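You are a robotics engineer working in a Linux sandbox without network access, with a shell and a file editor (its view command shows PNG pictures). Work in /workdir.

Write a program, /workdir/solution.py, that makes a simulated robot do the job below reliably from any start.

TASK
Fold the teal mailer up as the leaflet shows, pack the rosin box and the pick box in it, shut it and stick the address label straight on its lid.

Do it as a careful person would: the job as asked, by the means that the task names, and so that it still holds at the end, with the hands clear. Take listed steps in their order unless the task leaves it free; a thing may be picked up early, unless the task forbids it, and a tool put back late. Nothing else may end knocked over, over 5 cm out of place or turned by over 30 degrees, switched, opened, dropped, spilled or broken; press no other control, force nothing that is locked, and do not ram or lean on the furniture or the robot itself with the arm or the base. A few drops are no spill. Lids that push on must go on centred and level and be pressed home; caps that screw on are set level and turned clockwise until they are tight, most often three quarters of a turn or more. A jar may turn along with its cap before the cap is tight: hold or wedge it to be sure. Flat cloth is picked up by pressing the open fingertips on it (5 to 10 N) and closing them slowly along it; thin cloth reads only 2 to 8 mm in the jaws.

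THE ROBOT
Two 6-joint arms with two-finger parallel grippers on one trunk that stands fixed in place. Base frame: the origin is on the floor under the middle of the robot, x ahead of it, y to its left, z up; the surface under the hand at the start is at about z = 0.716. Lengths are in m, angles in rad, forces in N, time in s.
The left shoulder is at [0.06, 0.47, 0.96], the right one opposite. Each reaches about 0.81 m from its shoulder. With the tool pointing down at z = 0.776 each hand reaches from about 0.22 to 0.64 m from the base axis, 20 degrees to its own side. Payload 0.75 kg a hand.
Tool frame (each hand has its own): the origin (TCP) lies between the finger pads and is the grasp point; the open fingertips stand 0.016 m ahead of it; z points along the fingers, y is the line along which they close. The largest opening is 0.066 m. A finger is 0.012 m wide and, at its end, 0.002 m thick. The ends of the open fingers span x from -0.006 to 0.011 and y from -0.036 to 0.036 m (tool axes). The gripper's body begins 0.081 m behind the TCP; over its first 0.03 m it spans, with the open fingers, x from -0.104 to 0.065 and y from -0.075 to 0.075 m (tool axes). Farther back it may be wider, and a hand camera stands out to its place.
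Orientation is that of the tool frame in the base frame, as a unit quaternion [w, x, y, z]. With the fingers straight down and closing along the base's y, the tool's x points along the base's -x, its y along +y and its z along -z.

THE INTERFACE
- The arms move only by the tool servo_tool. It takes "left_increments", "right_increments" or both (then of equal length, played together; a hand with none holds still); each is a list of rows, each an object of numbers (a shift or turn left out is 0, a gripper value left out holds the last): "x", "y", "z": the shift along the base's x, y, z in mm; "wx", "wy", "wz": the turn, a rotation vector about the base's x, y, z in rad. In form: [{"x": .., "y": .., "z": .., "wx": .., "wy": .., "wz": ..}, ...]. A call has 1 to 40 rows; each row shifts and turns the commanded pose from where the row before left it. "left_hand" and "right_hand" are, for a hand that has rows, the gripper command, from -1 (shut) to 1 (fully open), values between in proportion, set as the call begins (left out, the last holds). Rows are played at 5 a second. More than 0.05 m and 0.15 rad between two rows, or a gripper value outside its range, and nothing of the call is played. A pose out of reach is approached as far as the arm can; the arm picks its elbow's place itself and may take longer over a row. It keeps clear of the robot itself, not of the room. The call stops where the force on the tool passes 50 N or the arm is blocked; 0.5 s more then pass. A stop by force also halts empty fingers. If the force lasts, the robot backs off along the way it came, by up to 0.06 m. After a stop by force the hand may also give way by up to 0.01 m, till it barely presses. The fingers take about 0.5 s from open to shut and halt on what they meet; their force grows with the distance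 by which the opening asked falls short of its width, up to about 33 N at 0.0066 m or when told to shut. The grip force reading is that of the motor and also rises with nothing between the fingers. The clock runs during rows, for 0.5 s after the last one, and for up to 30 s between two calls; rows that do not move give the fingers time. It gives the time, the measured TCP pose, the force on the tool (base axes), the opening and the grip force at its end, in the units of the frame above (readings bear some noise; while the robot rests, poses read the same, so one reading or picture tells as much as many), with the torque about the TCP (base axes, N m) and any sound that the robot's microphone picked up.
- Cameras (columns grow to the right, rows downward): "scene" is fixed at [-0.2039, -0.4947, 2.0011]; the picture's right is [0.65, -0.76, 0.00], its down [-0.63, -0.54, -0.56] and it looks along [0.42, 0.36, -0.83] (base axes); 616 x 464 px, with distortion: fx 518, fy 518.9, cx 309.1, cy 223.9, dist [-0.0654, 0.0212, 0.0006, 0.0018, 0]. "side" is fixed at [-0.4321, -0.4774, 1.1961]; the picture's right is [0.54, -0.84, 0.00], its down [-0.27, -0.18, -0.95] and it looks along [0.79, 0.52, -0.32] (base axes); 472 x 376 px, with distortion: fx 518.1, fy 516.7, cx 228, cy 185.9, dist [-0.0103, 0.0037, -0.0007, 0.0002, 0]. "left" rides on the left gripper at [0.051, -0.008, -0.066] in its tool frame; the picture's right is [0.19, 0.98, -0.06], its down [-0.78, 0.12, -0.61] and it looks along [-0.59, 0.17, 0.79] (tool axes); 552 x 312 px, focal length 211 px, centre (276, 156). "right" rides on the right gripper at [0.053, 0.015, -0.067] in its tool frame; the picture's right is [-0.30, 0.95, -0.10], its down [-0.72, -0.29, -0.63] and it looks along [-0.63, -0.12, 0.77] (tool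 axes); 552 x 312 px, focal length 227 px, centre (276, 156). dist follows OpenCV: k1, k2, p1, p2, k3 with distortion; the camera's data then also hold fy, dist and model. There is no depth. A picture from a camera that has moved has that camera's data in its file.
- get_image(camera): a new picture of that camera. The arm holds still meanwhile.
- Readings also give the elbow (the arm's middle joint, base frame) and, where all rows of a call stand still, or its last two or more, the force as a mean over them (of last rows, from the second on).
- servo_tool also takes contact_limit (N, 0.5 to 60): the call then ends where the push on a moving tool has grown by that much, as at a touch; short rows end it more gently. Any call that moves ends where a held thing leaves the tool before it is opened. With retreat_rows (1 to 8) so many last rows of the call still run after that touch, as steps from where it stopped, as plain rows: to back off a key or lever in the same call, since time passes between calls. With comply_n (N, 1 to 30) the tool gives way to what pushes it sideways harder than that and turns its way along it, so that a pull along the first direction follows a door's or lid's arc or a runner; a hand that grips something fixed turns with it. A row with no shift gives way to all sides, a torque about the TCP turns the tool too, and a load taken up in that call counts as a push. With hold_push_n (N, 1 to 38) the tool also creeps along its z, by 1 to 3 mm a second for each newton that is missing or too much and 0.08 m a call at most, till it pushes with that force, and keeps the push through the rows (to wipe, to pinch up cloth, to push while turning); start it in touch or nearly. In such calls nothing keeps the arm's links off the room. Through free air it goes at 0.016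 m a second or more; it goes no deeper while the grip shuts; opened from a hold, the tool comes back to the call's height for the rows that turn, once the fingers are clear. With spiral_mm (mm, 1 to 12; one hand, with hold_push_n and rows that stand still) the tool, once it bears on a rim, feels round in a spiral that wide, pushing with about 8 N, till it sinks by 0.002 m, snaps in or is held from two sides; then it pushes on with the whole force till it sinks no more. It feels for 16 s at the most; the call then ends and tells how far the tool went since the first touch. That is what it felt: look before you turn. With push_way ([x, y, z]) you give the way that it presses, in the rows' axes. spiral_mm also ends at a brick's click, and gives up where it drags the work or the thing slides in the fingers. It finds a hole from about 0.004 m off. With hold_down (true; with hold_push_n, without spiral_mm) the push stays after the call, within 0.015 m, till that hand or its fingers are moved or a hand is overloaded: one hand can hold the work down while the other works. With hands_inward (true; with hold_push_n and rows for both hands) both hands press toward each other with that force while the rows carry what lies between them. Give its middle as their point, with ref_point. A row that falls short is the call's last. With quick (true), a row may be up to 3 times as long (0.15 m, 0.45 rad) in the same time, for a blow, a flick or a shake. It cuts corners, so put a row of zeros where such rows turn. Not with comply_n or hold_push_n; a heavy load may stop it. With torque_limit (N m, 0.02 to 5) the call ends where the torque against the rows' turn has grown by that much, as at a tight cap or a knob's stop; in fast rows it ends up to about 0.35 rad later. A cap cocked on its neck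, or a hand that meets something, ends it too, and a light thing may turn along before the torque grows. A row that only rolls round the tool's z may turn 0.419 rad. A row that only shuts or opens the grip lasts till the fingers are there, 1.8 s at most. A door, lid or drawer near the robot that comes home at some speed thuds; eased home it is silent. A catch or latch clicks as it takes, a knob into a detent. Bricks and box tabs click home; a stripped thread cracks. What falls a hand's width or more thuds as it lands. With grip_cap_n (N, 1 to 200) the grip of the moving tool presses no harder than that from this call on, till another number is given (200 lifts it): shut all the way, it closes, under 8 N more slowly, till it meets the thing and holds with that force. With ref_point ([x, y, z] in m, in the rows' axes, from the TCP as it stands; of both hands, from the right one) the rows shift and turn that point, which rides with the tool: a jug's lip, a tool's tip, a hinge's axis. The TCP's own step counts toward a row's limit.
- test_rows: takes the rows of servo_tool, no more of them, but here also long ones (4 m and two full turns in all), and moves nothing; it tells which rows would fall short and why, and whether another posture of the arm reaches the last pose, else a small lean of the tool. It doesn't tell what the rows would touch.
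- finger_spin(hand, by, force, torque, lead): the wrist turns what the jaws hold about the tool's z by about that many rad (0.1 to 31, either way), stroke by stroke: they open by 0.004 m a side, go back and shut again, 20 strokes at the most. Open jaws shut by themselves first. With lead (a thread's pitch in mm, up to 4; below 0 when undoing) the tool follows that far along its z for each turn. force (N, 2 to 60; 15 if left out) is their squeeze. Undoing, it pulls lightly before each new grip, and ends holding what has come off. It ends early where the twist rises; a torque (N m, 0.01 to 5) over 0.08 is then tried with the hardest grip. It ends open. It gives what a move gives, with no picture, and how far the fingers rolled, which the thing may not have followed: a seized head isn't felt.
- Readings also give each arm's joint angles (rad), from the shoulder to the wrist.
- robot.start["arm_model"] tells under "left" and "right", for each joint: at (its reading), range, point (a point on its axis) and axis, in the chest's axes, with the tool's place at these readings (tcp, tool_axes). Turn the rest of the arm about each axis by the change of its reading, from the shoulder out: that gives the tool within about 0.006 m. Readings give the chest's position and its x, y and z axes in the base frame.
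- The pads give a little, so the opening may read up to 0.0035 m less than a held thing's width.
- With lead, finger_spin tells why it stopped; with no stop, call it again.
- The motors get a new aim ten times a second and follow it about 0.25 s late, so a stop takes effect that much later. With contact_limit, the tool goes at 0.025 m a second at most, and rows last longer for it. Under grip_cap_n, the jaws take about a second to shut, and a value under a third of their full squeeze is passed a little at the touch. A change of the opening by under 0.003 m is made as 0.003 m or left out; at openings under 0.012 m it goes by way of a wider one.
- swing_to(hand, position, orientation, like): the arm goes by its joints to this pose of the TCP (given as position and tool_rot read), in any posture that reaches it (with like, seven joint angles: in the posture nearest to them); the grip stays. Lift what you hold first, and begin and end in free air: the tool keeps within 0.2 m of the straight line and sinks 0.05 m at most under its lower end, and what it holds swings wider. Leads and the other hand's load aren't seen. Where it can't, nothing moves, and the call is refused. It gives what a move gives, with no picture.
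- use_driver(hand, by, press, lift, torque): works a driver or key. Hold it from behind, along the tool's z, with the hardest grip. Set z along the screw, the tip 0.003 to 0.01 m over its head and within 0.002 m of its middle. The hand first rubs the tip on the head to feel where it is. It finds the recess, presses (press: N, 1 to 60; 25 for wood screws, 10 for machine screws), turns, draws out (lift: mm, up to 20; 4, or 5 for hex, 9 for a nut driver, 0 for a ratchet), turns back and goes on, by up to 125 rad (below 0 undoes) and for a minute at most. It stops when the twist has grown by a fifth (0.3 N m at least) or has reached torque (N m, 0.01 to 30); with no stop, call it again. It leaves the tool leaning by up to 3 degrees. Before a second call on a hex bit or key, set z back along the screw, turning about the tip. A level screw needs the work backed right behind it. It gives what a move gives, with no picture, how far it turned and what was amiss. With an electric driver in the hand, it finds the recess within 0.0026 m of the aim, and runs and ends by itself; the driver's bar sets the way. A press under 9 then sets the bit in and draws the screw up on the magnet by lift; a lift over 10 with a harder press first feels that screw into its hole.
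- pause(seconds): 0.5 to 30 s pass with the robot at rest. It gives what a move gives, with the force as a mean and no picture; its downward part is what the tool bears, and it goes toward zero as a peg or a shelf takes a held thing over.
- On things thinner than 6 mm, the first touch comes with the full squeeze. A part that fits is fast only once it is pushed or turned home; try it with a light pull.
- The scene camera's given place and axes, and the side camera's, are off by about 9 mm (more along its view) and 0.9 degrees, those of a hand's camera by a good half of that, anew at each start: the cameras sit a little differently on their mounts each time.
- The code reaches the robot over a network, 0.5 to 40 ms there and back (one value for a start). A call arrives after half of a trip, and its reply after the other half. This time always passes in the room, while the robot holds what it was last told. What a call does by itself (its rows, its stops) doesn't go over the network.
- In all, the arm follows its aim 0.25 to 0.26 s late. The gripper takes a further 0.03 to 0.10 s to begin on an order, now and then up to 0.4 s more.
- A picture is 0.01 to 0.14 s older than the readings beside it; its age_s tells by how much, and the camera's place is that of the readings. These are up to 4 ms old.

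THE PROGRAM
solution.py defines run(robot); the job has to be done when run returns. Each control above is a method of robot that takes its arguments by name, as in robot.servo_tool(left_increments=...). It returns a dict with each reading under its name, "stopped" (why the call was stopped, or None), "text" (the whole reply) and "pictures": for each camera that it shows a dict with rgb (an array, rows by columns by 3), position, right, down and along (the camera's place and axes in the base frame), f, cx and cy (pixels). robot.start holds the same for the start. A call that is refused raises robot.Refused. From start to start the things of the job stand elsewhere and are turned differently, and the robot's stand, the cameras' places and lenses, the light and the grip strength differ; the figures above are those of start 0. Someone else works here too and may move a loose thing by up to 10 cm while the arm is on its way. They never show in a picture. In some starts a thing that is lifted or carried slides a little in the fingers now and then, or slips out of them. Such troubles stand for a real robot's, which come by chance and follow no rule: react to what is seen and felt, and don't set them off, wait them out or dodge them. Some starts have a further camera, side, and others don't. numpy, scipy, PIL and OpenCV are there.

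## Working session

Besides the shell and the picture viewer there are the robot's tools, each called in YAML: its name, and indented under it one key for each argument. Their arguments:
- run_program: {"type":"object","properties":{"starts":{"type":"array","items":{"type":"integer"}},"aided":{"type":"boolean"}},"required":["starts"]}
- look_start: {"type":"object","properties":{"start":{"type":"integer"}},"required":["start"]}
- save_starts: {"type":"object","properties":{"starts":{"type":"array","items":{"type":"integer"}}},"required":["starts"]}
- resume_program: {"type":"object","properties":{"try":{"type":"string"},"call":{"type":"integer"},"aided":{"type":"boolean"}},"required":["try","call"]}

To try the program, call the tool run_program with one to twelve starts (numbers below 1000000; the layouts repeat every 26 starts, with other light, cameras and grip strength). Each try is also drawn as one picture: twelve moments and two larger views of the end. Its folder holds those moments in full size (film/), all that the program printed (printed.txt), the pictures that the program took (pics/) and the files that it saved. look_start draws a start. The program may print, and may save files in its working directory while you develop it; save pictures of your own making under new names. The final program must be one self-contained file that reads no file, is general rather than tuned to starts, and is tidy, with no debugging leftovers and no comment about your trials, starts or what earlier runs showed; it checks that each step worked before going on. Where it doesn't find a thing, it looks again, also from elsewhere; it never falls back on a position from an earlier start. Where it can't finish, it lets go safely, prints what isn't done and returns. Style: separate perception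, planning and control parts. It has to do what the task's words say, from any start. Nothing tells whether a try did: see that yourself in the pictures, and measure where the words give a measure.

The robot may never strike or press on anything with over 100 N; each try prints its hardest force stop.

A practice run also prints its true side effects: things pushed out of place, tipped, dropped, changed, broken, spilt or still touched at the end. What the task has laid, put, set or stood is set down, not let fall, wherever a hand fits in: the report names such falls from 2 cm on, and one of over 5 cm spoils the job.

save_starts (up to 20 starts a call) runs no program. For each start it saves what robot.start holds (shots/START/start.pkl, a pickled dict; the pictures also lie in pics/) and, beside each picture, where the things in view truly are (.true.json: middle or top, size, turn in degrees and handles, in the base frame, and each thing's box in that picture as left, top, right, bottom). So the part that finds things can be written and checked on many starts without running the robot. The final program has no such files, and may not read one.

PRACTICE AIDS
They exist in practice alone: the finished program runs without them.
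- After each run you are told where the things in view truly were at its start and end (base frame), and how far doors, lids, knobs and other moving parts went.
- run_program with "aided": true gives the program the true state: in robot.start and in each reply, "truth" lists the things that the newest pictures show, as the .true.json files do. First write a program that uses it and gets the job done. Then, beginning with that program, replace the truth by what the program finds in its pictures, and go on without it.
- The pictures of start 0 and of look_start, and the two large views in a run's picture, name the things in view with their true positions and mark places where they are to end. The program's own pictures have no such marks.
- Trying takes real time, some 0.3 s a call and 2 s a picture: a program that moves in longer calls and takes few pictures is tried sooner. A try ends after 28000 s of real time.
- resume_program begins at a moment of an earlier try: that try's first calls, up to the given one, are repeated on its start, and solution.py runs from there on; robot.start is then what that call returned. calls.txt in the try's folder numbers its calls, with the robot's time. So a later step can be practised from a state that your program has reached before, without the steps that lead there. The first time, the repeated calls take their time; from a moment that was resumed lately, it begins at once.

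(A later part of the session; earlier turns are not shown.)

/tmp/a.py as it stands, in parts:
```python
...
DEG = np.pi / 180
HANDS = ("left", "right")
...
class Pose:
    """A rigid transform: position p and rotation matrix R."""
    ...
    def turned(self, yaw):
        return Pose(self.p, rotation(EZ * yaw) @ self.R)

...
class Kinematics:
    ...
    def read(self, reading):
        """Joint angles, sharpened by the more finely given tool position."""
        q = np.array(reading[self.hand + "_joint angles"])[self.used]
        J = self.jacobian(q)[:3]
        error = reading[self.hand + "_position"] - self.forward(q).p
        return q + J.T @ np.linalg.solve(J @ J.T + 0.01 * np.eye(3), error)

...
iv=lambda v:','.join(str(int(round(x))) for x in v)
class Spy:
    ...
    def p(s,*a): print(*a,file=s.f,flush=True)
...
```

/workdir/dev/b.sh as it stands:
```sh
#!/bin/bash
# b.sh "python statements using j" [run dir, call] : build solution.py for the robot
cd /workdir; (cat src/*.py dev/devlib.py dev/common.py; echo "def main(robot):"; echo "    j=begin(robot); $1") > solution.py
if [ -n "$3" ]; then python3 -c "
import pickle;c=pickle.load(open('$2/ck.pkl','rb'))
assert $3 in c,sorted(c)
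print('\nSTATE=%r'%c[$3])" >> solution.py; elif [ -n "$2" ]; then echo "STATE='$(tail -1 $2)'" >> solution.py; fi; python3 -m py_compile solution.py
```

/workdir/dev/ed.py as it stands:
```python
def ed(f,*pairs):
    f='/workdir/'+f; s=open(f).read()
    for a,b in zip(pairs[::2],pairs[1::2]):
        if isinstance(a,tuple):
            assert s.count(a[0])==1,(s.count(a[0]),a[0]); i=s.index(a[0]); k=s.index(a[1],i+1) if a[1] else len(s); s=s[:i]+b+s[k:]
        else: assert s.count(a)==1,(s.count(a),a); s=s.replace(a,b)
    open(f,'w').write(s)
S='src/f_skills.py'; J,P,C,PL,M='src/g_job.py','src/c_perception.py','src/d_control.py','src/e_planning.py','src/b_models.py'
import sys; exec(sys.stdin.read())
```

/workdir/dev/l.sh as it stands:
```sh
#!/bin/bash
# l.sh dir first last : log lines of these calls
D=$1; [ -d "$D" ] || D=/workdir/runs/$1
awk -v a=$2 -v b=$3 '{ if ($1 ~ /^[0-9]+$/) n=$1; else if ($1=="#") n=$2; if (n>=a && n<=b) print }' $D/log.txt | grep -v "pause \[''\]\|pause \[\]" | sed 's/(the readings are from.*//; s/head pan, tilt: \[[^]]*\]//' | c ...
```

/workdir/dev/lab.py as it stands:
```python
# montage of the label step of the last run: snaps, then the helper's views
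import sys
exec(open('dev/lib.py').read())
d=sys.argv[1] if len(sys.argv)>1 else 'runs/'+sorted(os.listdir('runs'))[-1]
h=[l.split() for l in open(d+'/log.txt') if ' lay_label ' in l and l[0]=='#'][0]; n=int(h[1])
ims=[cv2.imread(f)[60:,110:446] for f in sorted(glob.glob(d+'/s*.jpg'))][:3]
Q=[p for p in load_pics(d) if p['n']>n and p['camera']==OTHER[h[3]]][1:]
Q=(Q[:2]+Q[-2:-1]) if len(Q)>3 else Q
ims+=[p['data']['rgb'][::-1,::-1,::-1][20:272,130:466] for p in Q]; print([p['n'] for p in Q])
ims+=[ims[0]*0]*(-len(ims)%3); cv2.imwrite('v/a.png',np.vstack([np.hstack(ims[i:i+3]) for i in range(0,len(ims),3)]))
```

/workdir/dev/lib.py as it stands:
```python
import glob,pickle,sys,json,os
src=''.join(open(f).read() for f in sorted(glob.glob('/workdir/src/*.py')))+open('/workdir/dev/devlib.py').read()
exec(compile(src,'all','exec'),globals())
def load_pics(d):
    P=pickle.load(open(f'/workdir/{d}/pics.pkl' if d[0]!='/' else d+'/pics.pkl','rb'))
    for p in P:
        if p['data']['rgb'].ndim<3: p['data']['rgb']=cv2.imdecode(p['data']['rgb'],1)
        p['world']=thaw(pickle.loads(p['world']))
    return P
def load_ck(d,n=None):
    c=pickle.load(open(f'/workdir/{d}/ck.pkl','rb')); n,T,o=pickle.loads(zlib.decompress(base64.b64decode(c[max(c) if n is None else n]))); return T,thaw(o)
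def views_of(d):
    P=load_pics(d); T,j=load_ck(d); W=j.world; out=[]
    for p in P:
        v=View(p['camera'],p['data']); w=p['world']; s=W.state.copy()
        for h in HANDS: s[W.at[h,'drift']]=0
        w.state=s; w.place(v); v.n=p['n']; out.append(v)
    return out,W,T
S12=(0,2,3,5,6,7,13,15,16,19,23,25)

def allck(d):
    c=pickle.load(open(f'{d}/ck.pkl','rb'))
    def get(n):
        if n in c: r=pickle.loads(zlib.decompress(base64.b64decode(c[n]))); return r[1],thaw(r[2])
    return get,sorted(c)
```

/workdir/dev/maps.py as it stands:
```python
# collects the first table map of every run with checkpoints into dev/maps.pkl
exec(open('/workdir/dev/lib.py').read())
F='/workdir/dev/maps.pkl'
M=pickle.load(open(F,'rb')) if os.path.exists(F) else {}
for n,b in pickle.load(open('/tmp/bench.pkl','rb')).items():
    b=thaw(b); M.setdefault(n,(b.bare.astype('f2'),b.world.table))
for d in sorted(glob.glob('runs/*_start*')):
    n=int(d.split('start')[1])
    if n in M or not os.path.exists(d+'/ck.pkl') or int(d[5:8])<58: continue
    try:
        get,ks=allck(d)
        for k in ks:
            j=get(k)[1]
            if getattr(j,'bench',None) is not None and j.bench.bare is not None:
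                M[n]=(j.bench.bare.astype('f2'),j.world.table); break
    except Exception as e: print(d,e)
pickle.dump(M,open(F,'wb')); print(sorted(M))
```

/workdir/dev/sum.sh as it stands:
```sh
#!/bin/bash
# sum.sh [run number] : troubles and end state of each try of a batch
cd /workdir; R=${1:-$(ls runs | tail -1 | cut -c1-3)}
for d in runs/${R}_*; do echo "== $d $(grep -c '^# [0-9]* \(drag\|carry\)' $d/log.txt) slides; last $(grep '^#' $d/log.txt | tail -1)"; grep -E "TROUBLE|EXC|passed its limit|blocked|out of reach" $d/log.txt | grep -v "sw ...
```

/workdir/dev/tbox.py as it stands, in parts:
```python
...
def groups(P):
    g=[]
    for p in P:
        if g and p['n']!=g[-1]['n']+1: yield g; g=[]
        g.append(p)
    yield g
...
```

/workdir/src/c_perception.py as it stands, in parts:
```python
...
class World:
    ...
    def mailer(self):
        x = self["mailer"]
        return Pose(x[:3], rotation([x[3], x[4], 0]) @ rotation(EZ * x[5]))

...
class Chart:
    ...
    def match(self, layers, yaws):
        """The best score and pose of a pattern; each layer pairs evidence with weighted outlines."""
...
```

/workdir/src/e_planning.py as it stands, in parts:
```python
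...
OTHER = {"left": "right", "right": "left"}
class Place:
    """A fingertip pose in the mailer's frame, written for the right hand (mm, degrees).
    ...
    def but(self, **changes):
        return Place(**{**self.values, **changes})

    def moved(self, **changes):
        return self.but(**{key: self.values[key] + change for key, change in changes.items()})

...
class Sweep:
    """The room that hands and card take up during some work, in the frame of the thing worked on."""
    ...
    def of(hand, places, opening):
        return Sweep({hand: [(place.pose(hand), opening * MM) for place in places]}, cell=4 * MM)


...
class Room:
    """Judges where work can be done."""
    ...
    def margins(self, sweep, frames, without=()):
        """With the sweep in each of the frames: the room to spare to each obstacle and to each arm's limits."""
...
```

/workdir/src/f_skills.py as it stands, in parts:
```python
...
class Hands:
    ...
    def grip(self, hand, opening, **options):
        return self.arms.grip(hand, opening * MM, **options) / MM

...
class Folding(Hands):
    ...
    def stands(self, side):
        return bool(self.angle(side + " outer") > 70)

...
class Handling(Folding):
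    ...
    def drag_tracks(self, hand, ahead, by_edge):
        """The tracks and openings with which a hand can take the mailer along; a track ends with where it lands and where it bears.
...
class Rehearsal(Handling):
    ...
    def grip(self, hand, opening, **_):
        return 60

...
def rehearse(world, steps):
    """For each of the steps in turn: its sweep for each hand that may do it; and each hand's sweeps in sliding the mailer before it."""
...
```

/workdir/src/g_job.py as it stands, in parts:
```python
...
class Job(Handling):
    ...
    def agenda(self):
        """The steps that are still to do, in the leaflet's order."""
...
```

View /workdir/v/a.png

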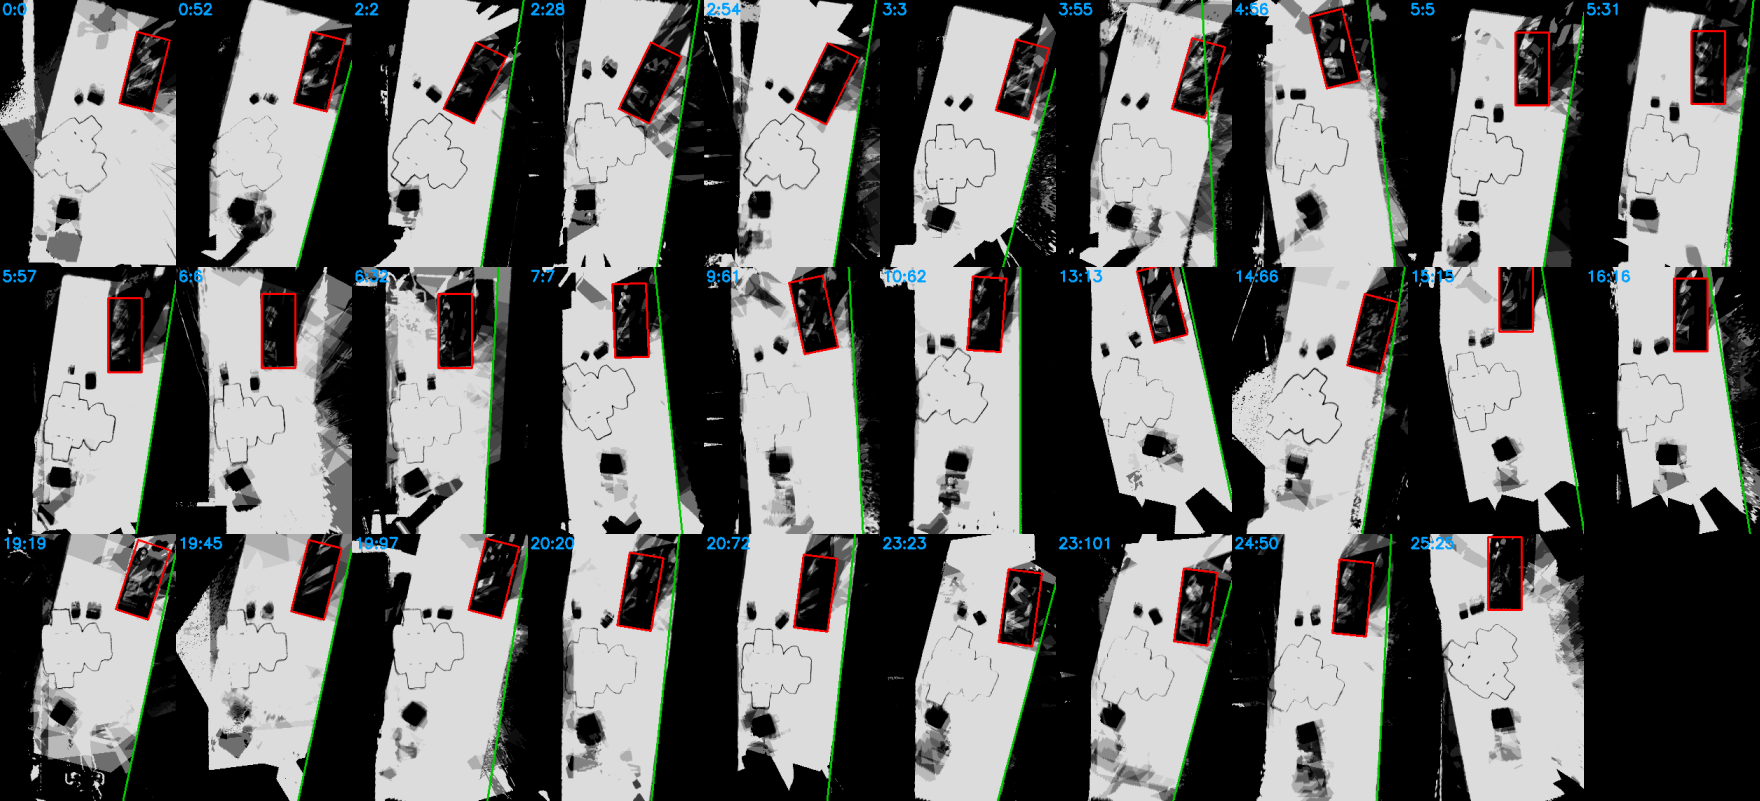

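```bash
cd /workdir && python3 dev/ed.py <<'E'
ed(P,'np.arange(-120, -59, 3) * DEG), 0.4)','np.arange(-120, -59, 3) * DEG), 0.45)')
E
awk '/^#|plan|TROUBLE/{print; next} match($0,/M[0-9]+,-?[0-9]+,[0-9]+\/-?[0-9]+/){m=substr($0,RSTART,RLENGTH); split(m,a,/[M,\/]/); if ((a[2]-x)^2+(a[3]-y)^2>16){print "   ",$1,$2,$3,m; x=a[2]; y=a[3]}}' runs/101_start97/log.txt | cut -c1-150 | head -100
```

```text
    1 L 297,301,256 M309,104,723/-87
TROUBLE 24 the right hand cannot reach where it has to go < swing tour
TROUBLE 26 the right hand cannot reach where it has to go < swing tour
# 39 look_around
  plan L385,80/-98 L R L L R370,100/-82 L R400,20/-82 L L R R L L R L R
# 55 take_box left pick box
# 66 put_box left 478,408/81
# 71 take_box left rosin box
# 83 put_box left 366,440/103
# 88 drag 385,80/-98
    91 L -101,111,2 M389,77,723/-96
# 98 raise_back_wall left
# 102 pinch left fore
    112 L -105,74,13 M385,80,723/-94
# 129 raise_front_wall left
# 129 pinch left fore
    136 L -102,-88,1 M381,82,723/-93
    139 L -100,-80,13 M386,80,723/-92
    155 L -53,-28,60 M394,73,723/-95
  plan R385,80/-98 L L R370,100/-82 L R400,20/-82 L L R R L L R L R
# 164 drag 385,80/-98
    167 L -153,-12,2 M388,78,723/-100
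# 174 fold_back_wall right
# 193 fold_front_wall left
    203 L 5,-2,48 M392,74,723/-102
    204 L 9,16,41 M403,68,723/-104
    216 L 7,15,39 M411,64,723/-106
# 228 fold_ears left
    231 R 148,0,5 M416,62,723/-108
  plan R370,100/-82 L R400,20/-82 L L R R L L R L R
# 256 drag 370,100/-82
    259 L -187,-164,1 M386,95,723/-86
# 266 fold_ears right
  plan L415,20/-82 R L L R R L L400,20/-82 R L R
# 294 drag 415,20/-82
    297 L -60,-2,2 M421,17,723/-82
# 304 fold_side left
# 304 pinch left out
    313 L -195,-4,1 M418,20,723/-82
    314 L -187,-1,14 M420,15,723/-83
    320 R 147,-1,5 M424,14,723/-83
# 332 square_front left
# 335 lock_side left
# 355 fold_side right
# 355 pinch right out
    362 R 195,-4,1 M424,9,723/-83
    365 R 188,0,14 M429,13,723/-83
    370 L -72,-15,68 M432,16,724/-84
# 383 lock_side right
    399 L -133,-28,96 M437,18,723/-83
# 404 pack left pick box
# 404 take_box left pick box
# 420 put_box left 435,-4/-83
# 432 pack left rosin box
# 432 take_box left rosin box
# 448 put_box left 429,51/-83
# 460 fold_tuck left
    476 R 132,-26,99 M441,19,723/-84
# 481 fold_wing right
# 502 fold_wing left
    505 R 70,-10,67 M447,20,723/-84
  plan L415,0/-82 R L R
# 523 drag 415,0/-82
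TROUBLE 524 a hand cannot reach where it has to go < drag make_room
# 524 recover
# 532 look_around
  plan L415,0/-82 R L R
# 550 drag 415,0/-82
TROUBLE 551 a hand cannot reach where it has to go < drag make_room
# 551 recover
# 559 look_around
  plan L415,0/-82 R L R
# 577 drag 415,0/-82
TROUBLE 578 a hand cannot reach where it has to go < drag make_room
# 578 recover
# 586 look_around
  plan L415,0/-82 R L R
# 604 drag 415,0/-82
TROUBLE 605 a hand cannot reach where it has to go < drag make_room
# 605 recover
# 613 look_around
  plan L415,0/-82 R L R
# 631 drag 415,0/-82
TROUBLE 632 a hand cannot reach where it has to go < drag make_room
```

```bash
cd /workdir && cat > /tmp/t.py <<'E'
exec(open('/workdir/dev/lib.py').read())
T,j=load_ck('runs/101_start97',304)
steps=j.agenda(); sweeps,drags=rehearse(j.world,steps)
xs=np.arange(.34,.50,.02); z=j.world.mailer.p[2]
room=Room(j.world,{})
for y,yaw in((.02,-84),(.08,-90)):
  fr=[Pose([x,y,z]).turned(yaw*DEG) for x in xs]; print(' '*28,iv(xs*1e3))
  def show(name,sw):
    m=room.margins(sw,fr); k=list(m); a=np.array([m[n] for n in k]); print(f'{name[:27]:28}',*[f'{v*1e3:4.0f}{k[i][0] if k[i] in HANDS else "*"}' for v,i in zip(a.min(0),a.argmin(0))])
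  for s,sw in zip(steps,sweeps):
    for h in sw: show(h[0]+' '+s.words,sw[h])
  T,k=load_ck('runs/101_start97',523)
  for ah in(1,-1):
    for h in HANDS:
      for tr,o in k.drag_tracks(h,ah,False): show(f'drag {ah} {h}',Sweep.of(h,tr,o))
E
python3 /tmp/t.py
```

```text
                             340,360,380,400,420,440,460,480
l roll the left side wall i     9*   21l   27l   32l   36l   31l   18l   -2l
r roll the right side wall      3l    8l   13l   19r   14r   -5r  -35r  -35r
l pack the pick box            29*   38*   44l   34l   23l    9l  -25l  -35l
l pack the rosin box           26*   38*   45l   47l   50l   53l   46l   34l
l fold the tuck flap           27r   32r   37r   42r   48r   53r   57r   49r
r fold the tuck flap            3l    8l   13l   19l   24l   29l   35l   40r
r fold the lid's right wing     3l    8l   13l   19l   24l   29l   35l   30r
l fold the lid's left wing     27r   32r   37r   42r   47l   52l   57r   49r
l shut the lid                 32*   47*   54l   43l   26l   -1l  -25l  -25l
r shut the lid                 26l   12r  -25r  -25r  -25r  -25r  -25r  -25r
r find the label               54l   54l   54l   55l   56l   57l   58l   60l
l lay the label on the lid      8l   15l   22l   29l   36l   39l   38l   36r
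r press the label down         54l   48r   36r   21r   -3r  -25r  -25r  -25r
drag 1 left                    37*   41l   42l   43l   44l   45l   47l   49l
drag 1 left                    21l   24l   27l   30l   33l   37l   40l   44l
drag 1 right                   48r   50r   53r   55r   58r   60r   63r   67r
drag 1 right                   37r   41r   44r   48r   52r   56r   61r   65r
drag -1 left                   51l   56l   61l   62l   54l   45l   34l   22l
drag -1 left                   61l   66l   71l   76l   68l   59l   48l   35l
drag -1 right                  51r   42r   32r   20r    6r  -14r  -61r  -60r
drag -1 right                  66r   57r   46r   34r   21r    3r  -26r  -51r
                             340,360,380,400,420,440,460,480
l roll the left side wall i     8l    6l    4l    3l    1l    0l   -0l   -1l
r roll the right side wall    -19r  -35r  -35r  -35r  -35r  -35r  -35r  -37r
l pack the pick box            31*   35l   37l   40l   43l   46l   47l   38l
l pack the rosin box           31*   35l   37l   40l   43l   46l   47l   43l
l fold the tuck flap           23r   28r   33r   38r   43r   49r   54r   47r
r fold the tuck flap            9l   14l   20l   26l   31l   36l   42l   38r
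r fold the lid's right wing     9l   14l   20l   26l   31l   36l   42l   29r
l fold the lid's left wing     23r   28r   33r   38r   43r   49r   54r   47r
l shut the lid                 33*   40l   38l   37l   37l   30l    5l  -25l
r shut the lid                -25r  -25r  -25r  -25r  -25r  -25r  -25r  -25r
r find the label               55l   55l   56l   56l   58l   59l   61l   63l
l lay the label on the lid     25*   44*   55l   56l   46r   32r   14r  -25r
r press the label down         -5r  -25r  -25r  -25r  -25r  -25r  -25r  -25r
drag 1 left                    51*   54l   55l   57l   58l   60l   62l   65l
drag 1 left                    34l   37l   40l   43l   46l   49l   53l   56l
drag 1 right                   34r   36r   38r   40r   43r   46r   49r   52r
drag 1 right                   28r   32r   36r   40r   44r   48r   53r   58r
drag -1 left                   49l   54l   59l   57l   48l   37l   25l   11l
drag -1 left                   58l   62l   67l   72l   63l   52l   40l   26l
drag -1 right                  51r   42r   32r   21r    8r   -9r  -38r  -61r
drag -1 right                  64r   55r   45r   34r   21r    4r  -21r  -51r
```

```bash
cd /workdir && cat > dev/creep.py <<'E'
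import re,sys,glob,numpy as np,collections
D=collections.defaultdict(list)
for r in sys.argv[1:]:
  for d in sorted(glob.glob(f'runs/{r}_*')):
    m=None; cur=None; out=[]
    for l in open(d+'/log.txt'):
        a=re.search(r' M(\d+),(-?\d+),\d+/(-?\d+)',l)
        if a: m=np.array(a.groups(),float)
        a=re.match(r'# \d+ (raise\w+|fold\w+|pack|shut_lid|drag|recover|\w+_label)',l)
        if a:
            if cur and cur[0] not in('drag','recover') and a[1]!='recover':
                y=np.radians(cur[1][2]); dd=m-cur[1]; D[cur[0]].append(-dd[0]*np.sin(y)+dd[1]*np.cos(y))
            cur=a[1],m
            if a[1] in('shut_lid','press_label'): out.append(f"{a[1][:4]} {m.astype(int)}")
    print(d[5:],*out)
for k,v in D.items(): print(k,len(v),np.round(np.percentile(v,[10,50,90,100])))
E
python3 dev/creep.py 097 101
```

```text
097_start101 shut [378  34 -93]
097_start32
097_start33 shut [354  -1 -90] pres [353  -1 -91]
097_start39 shut [368  50 -89] pres [368  50 -89]
097_start52 shut [389   8 -87] pres [390   9 -87]
097_start53 shut [398   1 -87] pres [398   1 -87]
097_start54 shut [405  19 -90]
097_start60 shut [404   6 -89] pres [404   6 -89]
097_start62 shut [354  -2 -90] pres [355  -2 -90]
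097_start76 shut [394   0 -90] pres [394   2 -91]
101_start101 shut [396  16 -90] pres [397  16 -90]
101_start32
101_start54 shut [405  24 -89] pres [405  25 -89]
101_start55 shut [393  16 -94] pres [392  16 -93]
101_start56 shut [399   0 -89] pres [399   0 -89]
101_start57 shut [389  -5 -90] pres [389  -6 -90]
101_start61 shut [401   6 -90] pres [403   4 -90]
101_start66 shut [390   6 -90] pres [390   5 -90]
101_start72 shut [357  22 -90] pres [354  22 -92]
101_start97
raise_back_wall 20 [-4. -1.  1.  1.]
raise_front_wall 19 [ 0.  8. 10. 10.]
fold_back_wall 19 [0. 0. 1. 2.]
fold_front_wall 19 [ 2.  7. 20. 28.]
fold_ears 36 [0. 2. 4. 6.]
fold_side 36 [ 0.  4.  9. 11.]
pack 36 [-0.  0.  0.  1.]
fold_tuck 18 [1. 2. 4. 5.]
fold_wing 36 [0. 1. 3. 4.]
shut_lid 17 [-1.  0.  1.  2.]
find_label 16 [0. 0. 0. 0.]
lay_label 15 [0. 0. 0. 0.]
```

```bash
cd /workdir && python3 dev/ed.py <<'E'
ed(S,('        The hand presses on flat card. By the edge','            return [([corner.moved(x=70'),'''        The hand presses on flat card. By the edge, or if its side is up, it pushes astride the corner that trails;
        where a back corner is out of reach, it draws the front one by friction.
        """
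        if self.stands(hand):
            corners = [(Place(82, 31, z, out=out, swing=-25, inward=2), 10) for z, out in ((44, 64), (54, 58)) if ahead < 0]
            corners += [(Place(95, -5, z, out=out, twist=33, aside=30, inward=2 if ahead > 0 else 5), -10)
                        for z, out in ((22, 45), (34, 33))]
''','''[([corner.moved(x=70, y=-10 * ahead, z=60), corner.moved(x=10, y=-10 * ahead), corner, corner], 60) for corner in corners]''',
'''[([corner.moved(x=70, y=y, z=60), corner.moved(x=10, y=y), corner, corner], 60) for corner, y in corners]''')
E
dev/b.sh "steps(j)" runs/101_start97 523
```

```text
(no output)
```

resume_program:
  try: "101_start97"
  call: 523
  aided: true

```text
start 97: the program ran to its end; ended at 1281 s after 95 calls; force stops 0; side effects: none; picture: runs/102_start97/film.png
truly, at the start (base frame, m): teal mailer middle [0.309, 0.104, 0.723], turned -87.0 degrees; rosin box middle [0.378, 0.304, 0.732], turned -77.0 degrees; teal mailer inside top [0.313, 0.104, 0.724], turned -87.0 degrees; pick box middle [0.477, 0.3, 0.732], turned -99.0 degrees; address label middle [0.271, -0.239, 0.796], turned -125.0 degrees; teal mailer left inner wall middle [0.297, 0.298, 0.723], turned to 0.0 degrees (shut 90.0, open 0.0); teal mailer left wall top middle [0.299, 0.264, 0.723], turned to 0.0 degrees (shut 90.0, open 0.0); teal mailer left back ear middle [0.386, 0.223, 0.723], turned to 0.0 degrees (shut 90.0, open 0.0); teal mailer left lid wing middle [0.472, 0.219, 0.723], turned to 0.0 degrees (shut 90.0, open 0.0); teal mailer left outer wall middle [0.301, 0.229, 0.723], turned to -0.0 degrees (shut 90.0, open 0.0); teal mailer right outer wall middle [0.316, -0.021, 0.723], turned to -0.0 degrees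 (shut 90.0, open 0.0); teal mailer right wall top middle [0.318, -0.055, 0.723], turned to 0.0 degrees (shut 90.0, open 0.0); teal mailer right front ear middle [0.232, -0.014, 0.723], turned to -0.0 degrees (shut 90.0, open 0.0); teal mailer right inner wall middle [0.32, -0.09, 0.723], turned to 0.0 degrees (shut 90.0, open 0.0); teal mailer right back ear middle [0.4, -0.004, 0.723], turned to 0.0 degrees (shut 90.0, open 0.0); teal mailer front wall middle [0.224, 0.099, 0.723], turned to 0.0 degrees (shut 90.0, open 0.0)
truly, at the end (base frame, m): address label middle [0.427, -0.017, 0.786], turned -83.0 degrees; label feeder middle [0.304, -0.262, 0.759], turned -125.0 degrees; teal mailer right wall top middle [0.43, -0.092, 0.786], turned to 93.3 degrees (shut 90.0, open 0.0); teal mailer left wall top middle [0.417, 0.088, 0.786], turned to 93.0 degrees (shut 90.0, open 0.0); teal mailer right outer wall middle [0.43, -0.095, 0.755], turned to 89.6 degrees (shut 90.0, open 0.0); teal mailer left outer wall middle [0.417, 0.091, 0.755], turned to 89.6 degrees (shut 90.0, open 0.0); teal mailer right inner wall middle [0.429, -0.088, 0.754], turned to 86.1 degrees (shut 90.0, open 0.0); teal mailer right lid wing middle [0.43, -0.082, 0.76], turned to 92.7 degrees (shut 90.0, open 0.0); teal mailer left inner wall middle [0.417, 0.084, 0.754], turned to 86.3 degrees (shut 90.0, open 0.0); teal mailer left lid wing middle [0.419, 0.078, 0.76], turned to 94.4 degrees (shut 90.0, open 0.0); teal mailer lid middle [0.424, -0.002, 0.783], turned to 91.5 degrees (shut 90.0, open 0.0); teal mailer front wall middle [0.369, -0.006, 0.754], turned to 89.4 degrees (shut 90.0, open 0.0); teal mailer back wall middle [0.477, 0.002, 0.754], turned to 91.0 degrees (shut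 90.0, open 0.0)
truly, parts that move: teal mailer left inner wall turns from 90 (shut) to 0 (open) degrees: 0 at the start, -0.1 to 118.9 on the way, 86.3 at the end; teal mailer left wall top turns from 90 (shut) to 0 (open) degrees: 0 at the start, -0.5 to 98 on the way, 93 at the end; teal mailer left back ear turns from 90 (shut) to 0 (open) degrees: 0 at the start, -32.2 to 172 on the way, 89.9 at the end; teal mailer left lid wing turns from 90 (shut) to 0 (open) degrees: 0 at the start, -16.1 to 172 on the way, 94.4 at the end; teal mailer left outer wall turns from 90 (shut) to 0 (open) degrees: -0 at the start, -0.1 to 90.4 on the way, 89.6 at the end; teal mailer right outer wall turns from 90 (shut) to 0 (open) degrees: -0 at the start, -0.1 to 90.5 on the way, 89.6 at the end; teal mailer right wall top turns from 90 (shut) to 0 (open) degrees: 0 at the start, -0.2 to 98.4 on the way, 93.3 at the end; teal mailer right front ear turns from 90 (shut) to 0 (open) degrees: -0 at the start, -31 to 165.2 on the way, 89.5 at the end
```

```bash
cd /workdir && dev/sum.sh; dev/l.sh $(ls runs | tail -1) 523 560 | head -50
```

```text
== runs/102_start97 1 slides; last # 605 press_label right
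# 523 drag 415,0/-82
524 L -91,40,43 w59.8 | front=90 back=90 lid=-1 tuck=54 LFE=90 LBE=90 LO=90 LT=93 LI=86 LW=94 RFE=90? RBE=90? RO=90? RT=93? RI=86? RW=93? M448,20,723/-84 R441,53,735/96 P
525 R 91,-39,43 w60.0 |
526 L -65,-3,42 e-3,0,-2 w60.9 R 100,-63,43 e-2,-4,0 w60.7 | M418,0,723/-82 R410,33,735/97 P418,-24,735/98
527 L -151,39,104 w59.8 R 152,-41,104 w60.0 | M421,-3,723/-81 R412,30,735/99 P421,-26,735/99
528 L -225,-73,150 w66.0 |
529 R 224,-72,150 w66.0 |
  see 714/826 721/819 err -4,4/0.3 front+9
  WRONG front 99 is 90
# 533 shut_lid left
534 R 86,-4,79 w60.0 |
535 R 86,-2,69 F-2,2,16 |
536 R 87,1,69 e0,5,0 F-1,0,28 w59.3 |
537 R 87,2,69 e0,6,0 F-3,0,32 | RT=94
  see 511/629 543/637 err -4,4/0.4 front+10 LW+5 RW+6
  WRONG front 100 is 90
541 L -118,11,222 w53.9 |
542 L 1,49,190 e1,-2,-1 | tuck=57
543 L 0,50,189 | tuck=58
544 L 0,52,195 e0,1,4 |
545 L 0,52,191 |
546 L -1,-9,116 e-1,0,2 | back=91 lid=38 tuck=100
547 L -1,-11,105 e-1,0,3 w46.9 | lid=45 tuck=115
548 L -2,-15,94 | lid=54 tuck=117
549 L -3,-17,83 e-3,2,-2 | lid=61 tuck=118
550 L -3,-18,74 e-3,3,-1 w44.4 | back=90 lid=68 tuck=121
551 L -4,-25,74 e-4,4,-3 w52.5 | front=89 back=91 lid=71 tuck=103
552 L -4,-31,80 e-4,4,-2 w60.0 | lid=74 tuck=102
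553 L -4,-35,63 e-4,2,-2 F10,9,21 w60.9 | lid=91 tuck=88
555 L 1,-36,73 e1,0,2 w59.7 |
556 L 1,-36,138 e1,1,2 |
557 L -225,-73,149 w65.6 |
558 R 146,-19,100 w60.0 | RT=93 R411,30,735/98 P420,-26,735/99
559 R 225,-72,150 w66.0 |
  see 825/911 829/882 790/841 829/882 err -4,4/-0.2 front+10
  WRONG front 99 is 89
```

```bash
cd /workdir; cat dev/lab.sh; for s in 57 72 61; do echo "== $s"; awk '/lay_label/{f=1} f' runs/101_start$s/log.txt | grep -v tight | tail -32 | cut -c1-120; done
```

```text
cd /workdir; d=$(ls -d runs/* | tail -1); echo $d; grep -E "^#|A[0-9]|TROU|EXC|tight|reach|note" $d/log.txt | grep -v snap | sed 's/ front=.* M/ M/; s/ R[0-9]*,[-0-9]*,7[^A]*/ /' | cut -c1-130; python3 dev/lab.py
== 57
588 R 466,-141,78 e0,0,4 F3,-2,16 w0.6 | A281,-447,793/-82
589 R 463,-121,163 w0.0 | A303,-456,862/-85/t46
590 R 111,-27,142 | A400,-105,843/-94/t32
591 L -225,-73,150 | A400,-105,842/-94/t32
  see 516/662 470/619 err 1,-1/0.3
595 L -56,-1,109 e1,-2,1 | A400,-104,842/-94/t32
596 R 30,-29,113 | A398,-23,814/-93/t32
597 R 37,-34,67 | A392,-25,781/-93/t2
  see le 109/193 err 3,-1/-0.1
599 R 38,-33,69 | lid=90 tuck=89 A393,-23,782/-88/t1
  see le 109/191 err 1,1/4.5
601 R 38,-34,69 e1,1,1 | tuck=90 A392,-21,782/-84/t1
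602 L 3,8,76 w40.1 |
603 L 2,7,68 e-1,-1,3 | lid=91 tuck=89 A392,-21,781/-83/t2
604 R 38,-34,67 e0,2,1 w5.1 | tuck=88 A392,-21,779/-83/t3
605 R 64,-41,68 e0,2,3 w5.9 | A392,-21,777/-83/t3
606 R 120,-46,115 |
607 R 225,-72,149 w65.9 |
608 L 4,9,85 |
609 L -225,-73,151 w65.9 |
  see 734/1020 677/936 err -2,4/9.9
# 613 press_label left
614 L -55,0,108 e2,-1,1 |
  see le 122/200 err -1,3/9.6
616 L 7,-7,69 e-35,10,0 w42.0 | lid=92
617 L 20,-1,73 e-22,17,4 |
618 L 33,17,66 e-9,35,-3 F8,3,16 |
619 L 43,-17,75 e1,0,5 |
620 L -53,8,108 w65.9 |
  see le 109/161 err -1,2/9.7
622 L -224,-73,150 |
  see 741/981 692/940 err -2,4/9.9
== 72
580 R 401,-111,78 e-1,-1,4 F3,-3,15 w0.5 | A258,-343,794/-68
581 R 394,-91,162 w0.0 | A283,-347,862/-71/t45
582 R 112,-27,142 | A364,-77,846/-96/t30
583 L -224,-72,150 | A364,-77,845/-96/t30
  see 518/614 555/625 err 0,-2/0.7
587 L -55,0,108 e2,-1,0 |
588 R 31,-28,113 | A364,3,815/-95/t31
589 R 37,-35,67 | A356,1,782/-95/t2
  see le 69/182 err 0,-3/0.5
591 R 36,-33,69 e0,2,1 | lid=89 tuck=91 A359,3,784/-92
  see le 90/190 err 0,-2/3.1
593 R 36,-36,70 e1,2,2 | lid=88 A357,4,785/-90
594 L 4,7,76 w40.0 |
595 L 3,6,66 e0,-2,2 | lid=89 A357,4,783/-90
596 R 37,-37,67 e-1,1,1 w5.9 | lid=91 tuck=88 A357,4,780/-89/t3
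597 R 62,-45,67 e0,2,2 | A356,3,777/-89/t3
598 R 118,-52,115 |
599 R 226,-72,149 e1,0,-1 w65.7 |
600 L 4,8,86 |
601 L -225,-73,151 w66.0 |
  see 805/972 844/1018 err -3,0/6.5
# 605 press_label left
606 L -56,0,109 |
  see le 97/190 err -2,-1/5.9
608 L 6,-6,69 e-35,11,0 w42.0 | lid=92 A357,3,777/-89/t3
609 L 17,2,70 e-23,19,1 |
610 L 30,16,64 e-10,33,-6 F3,0,16 w41.6 |
611 L 41,-19,73 e1,-1,3 w42.0 | A356,3,777/-89/t3
612 L -56,5,108 w66.0 |
  see le 108/185 err -2,-2/5.8
614 L -224,-72,151 |
  see 830/984 851/1009 err -3,0/6.4
== 61
578 R 383,-104,77 e-1,1,2 w0.4 | A334,-361,808/-89
579 R 382,-85,165 | A353,-364,881/-87/t27
580 R 110,-30,144 e-1,-2,1 | A411,-95,859/-88/t32
581 L -225,-71,150 |
  see 496/619 471/574 err 2,3/-0.7
585 L -55,0,106 e2,-1,-1 | A411,-95,858/-89/t32
586 R 31,-29,113 | A411,-16,828/-89/t33
587 R 35,-36,69 | A405,-17,800/-94/t2
  see le 82/186 err 2,4/-0.5
589 R 37,-34,70 e0,0,2 | lid=89 tuck=90 A407,-15,801/-90
  see le 111/195 err 2,5/2.7
591 R 34,-35,70 e0,1,2 | lid=90 A406,-11,801/-87/t1
592 L 1,8,75 e-2,0,-2 w39.9 |
593 L 1,8,66 e-2,0,2 F3,2,16 w40.3 | lid=91 tuck=88 A406,-11,799/-87/t3
594 R 35,-36,67 w5.9 | A405,-12,797/-86/t3
595 R 60,-44,68 e-1,0,2 | A405,-12,794/-86/t3
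596 R 116,-51,117 |
597 R 225,-73,149 w65.9 |
598 L 4,7,85 w39.9 |
599 L -226,-72,149 w65.9 |
  see 615/957 615/917 err -1,8/7.0
# 603 press_label left
604 L -58,0,108 |
  see le 128/204 err 1,9/6.7
606 L 5,-7,68 e-37,10,-2 w42.0 | lid=92 A406,-12,794/-86/t3
607 L 20,0,72 e-22,18,2 |
608 L 30,16,64 e-12,34,-5 w41.6 | A406,-13,794/-86/t3
609 L 42,-18,72 e0,0,2 w42.0 | A406,-12,794/-86/t3
610 L -56,6,107 w65.9 |
  see le 122/182 err 1,7/6.6
612 L -226,-72,150 |
  see 626/931 647/925 err 0,7/7.0
```

```bash
cd /workdir && cat > dev/lab2.py <<'E'
import re,sys,glob,numpy as np
for d in sorted(glob.glob('runs/*_start*')):
    if int(d[5:8])<int(sys.argv[1]): continue
    try: L=open(d+'/log.txt').read().split('\n')
    except: continue
    i=[k for k,l in enumerate(L) if l.startswith('#') and 'lay_label' in l]
    if not i: continue
    m=a=None; out=[]; tacked=False
    for k,l in enumerate(L):
        r=re.search(r' M(\d+),(-?\d+),\d+/(-?\d+)',l)
        if r and (k<=i[0] or not m): m=int(r[3])
        r=re.search(r' A(\d+),(-?\d+),(\d+)/(-?\d+)(?:/t(\d+))?',l)
        if r: a=r
        if k>i[0] and m:
            if 'note feeder' in l: out=[l.split('err')[-1]]
            elif r and not tacked: out.append(f"{(int(r[4])-m+90)%180-90}t{r[5] or 0}")
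            if re.search(r' w(40|39)\.',l) and len(out)>3 and not tacked: tacked=True
    if a and m: print(d[5:].replace('_start',':'),L[i[0]].split()[-1][0],*out,'|',(int(a[4])-m+90)%180-90)
E
python3 dev/lab2.py 58
```

```text
063:19 l  3,8,1/-3 | -36
063:2 r  4,2,0/-0 | -2
063:3 r  -6,0,-1/1 | -22
063:6 r  -1,7,1/-0 22t0 23t26 3t33 -1t2 | -1
063:7 r  2,2,2/-1 -6t0 -5t26 3t34 -3t2 | -2
075:28 r  -152,693,11/-9 | 7
075:29 r  -143,-704,9/-16 | 0
075:31 r  228,277,11/2 | -3
075:40 r  -99,-332,9/-7 | 2
075:46 r  153,324,12/-20 | 1
076:28 r  2,3,-1/1 0t0 0t0 -1t0 -1t0 -1t0 | -1
077:28 r  2,3,1/0 15t0 14t0 14t0 12t46 12t46 -3t32 -3t5 0t5 | 0
086:26 r  4,-2,4/0 5t0 8t28 4t34 -1t2 -1t2 | -1
086:27 r  -4,-1,4/-0 -19t0 -21t46 -21t46 -2t32 -2t5 0t4 1t1 3t0 | 4
086:30 r  -5,1,0/-1 30t0 32t28 4t34 -1t2 -2t2 -2t2 | -1
086:34 r  -1,-3,-1/0 7t0 9t34 8t35 0t32 -2t4 0t4 | 1
086:35 r  3,1,1/-0 -1t0 1t27 2t27 4t33 0t2 | 0
086:36 r  2,2,3/1 -13t0 -11t34 -11t34 1t33 -1t4 0t2 | 0
086:37 r  1,1,0/0 6t0 7t34 0t32 -1t4 -1t2 2t2 4t1 4t1 | 4
086:38 r  0,1,4/-0 15t0 17t28 4t34 -1t2 -1t1 -2t0 -3t0 | -2
086:45 l  -1,8,0/-3 | -45
086:49 l  1,-1,-2/-1 | -31
087:45 l  13,-85,2/-2 | 69
088:45 l  -5,6,1/0 -45t0 -47t27 -6t34 -6t33 -6t33 -6t33 -2t3 0t3 0t2 | -4
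089:41 r  -4,-4,5/0 29t0 31t28 3t32 3t34 -2t2 | -2
089:42 r  1,0,1/0 -2t0 0t27 2t32 2t32 3t33 -2t2 2t1 | 2
089:43 r  -3,0,1/1 -11t0 -14t46 -5t31 -5t32 -4t32 -4t5 1t5 | 1
089:44 r  -2,-1,-2/-0 25t0 27t28 2t33 1t33 2t34 -4t2 | -3
089:47 r  4,3,4/0 -24t0 -25t46 -1t31 -1t31 -1t32 -1t32 -1t5 -1t6 | -1
089:48 r  -2,1,0/-1 10t0 12t28 2t33 3t34 -2t2 2t0 | 3
089:50 r  2,3,1/0 15t0 18t28 3t33 2t33 3t34 -2t2 | -1
089:51 r  1,-4,3/1 5t0 7t27 2t32 1t32 2t32 2t33 -3t2 | -2
089:71 l  -2,5,5/-2 -45t0 -47t26 -4t33 -4t33 1t3 0t2 -1t2 | -2
097:101 l  3,0,1/-1 | -26
097:33 r  1,-1,1/-0 -3t0 -2t28 3t33 2t33 3t33 3t34 -1t2 | -1
097:39 r  6,1,0/-0 -13t0 -12t27 2t32 2t33 -2t2 | -2
097:52 r  -1,-2,3/-0 2t0 4t34 2t32 2t32 1t32 2t33 -1t4 1t4 | 1
097:53 r  -2,0,3/0 -21t0 -24t46 -4t31 -4t31 -3t32 -3t5 0t6 0t7 | 0
097:60 r  0,-1,-2/1 7t0 8t34 0t31 1t32 1t33 -1t5 0t5 0t6 | 1
097:62 r  7,2,0/2 -12t0 -11t34 -1t32 0t32 1t32 1t33 -1t2 | -1
097:76 r  -1,0,2/1 17t0 20t27 3t32 2t33 -2t2 | -1
101:101 l  0,7,3/-0 -29t0 -37t52 -2t33 -2t33 -3t33 -3t33 2t3 -2t3 | -2
101:54 r  1,4,2/-0 15t0 13t46 -2t31 -2t32 -3t6 0t5 | 1
101:55 r  -2,1,-1/0 -3t0 -6t46 -4t31 -5t31 -4t31 -5t32 -4t5 -1t4 | -1
101:56 r  -9,1,2/-1 30t0 32t27 4t32 4t32 4t33 0t2 | 0
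101:57 r  0,2,4/-0 8t0 5t46 -4t32 -4t32 -4t32 -3t32 -3t2 2t1 6t1 | 7
101:61 r  2,4,-1/0 1t0 3t27 2t32 1t32 1t33 -4t2 0t0 3t1 | 4
101:66 r  6,0,-1/1 -2t0 -4t46 -4t31 -4t32 -4t5 0t6 | 1
101:72 r  2,-1,1/0 24t0 21t45 -4t30 -4t30 -3t31 -3t2 0t0 2t0 | 3
102:97 l  -1,4,6/-1 -43t0 -45t26 -1t33 -1t32 -1t33 3t2 -2t0 | -2
```

```bash
cd /workdir && python3 dev/ed.py <<'E'
ed(S,'grip, helper = grip.but(z=3.5, out=64), OTHER[hand]','grip, helper = grip.but(z=3.5, out=64).moved(swing=-2), OTHER[hand]   # the drooping label swings back as it lands')
E
dev/b.sh "j.work()"
```

```text
(no output)
```

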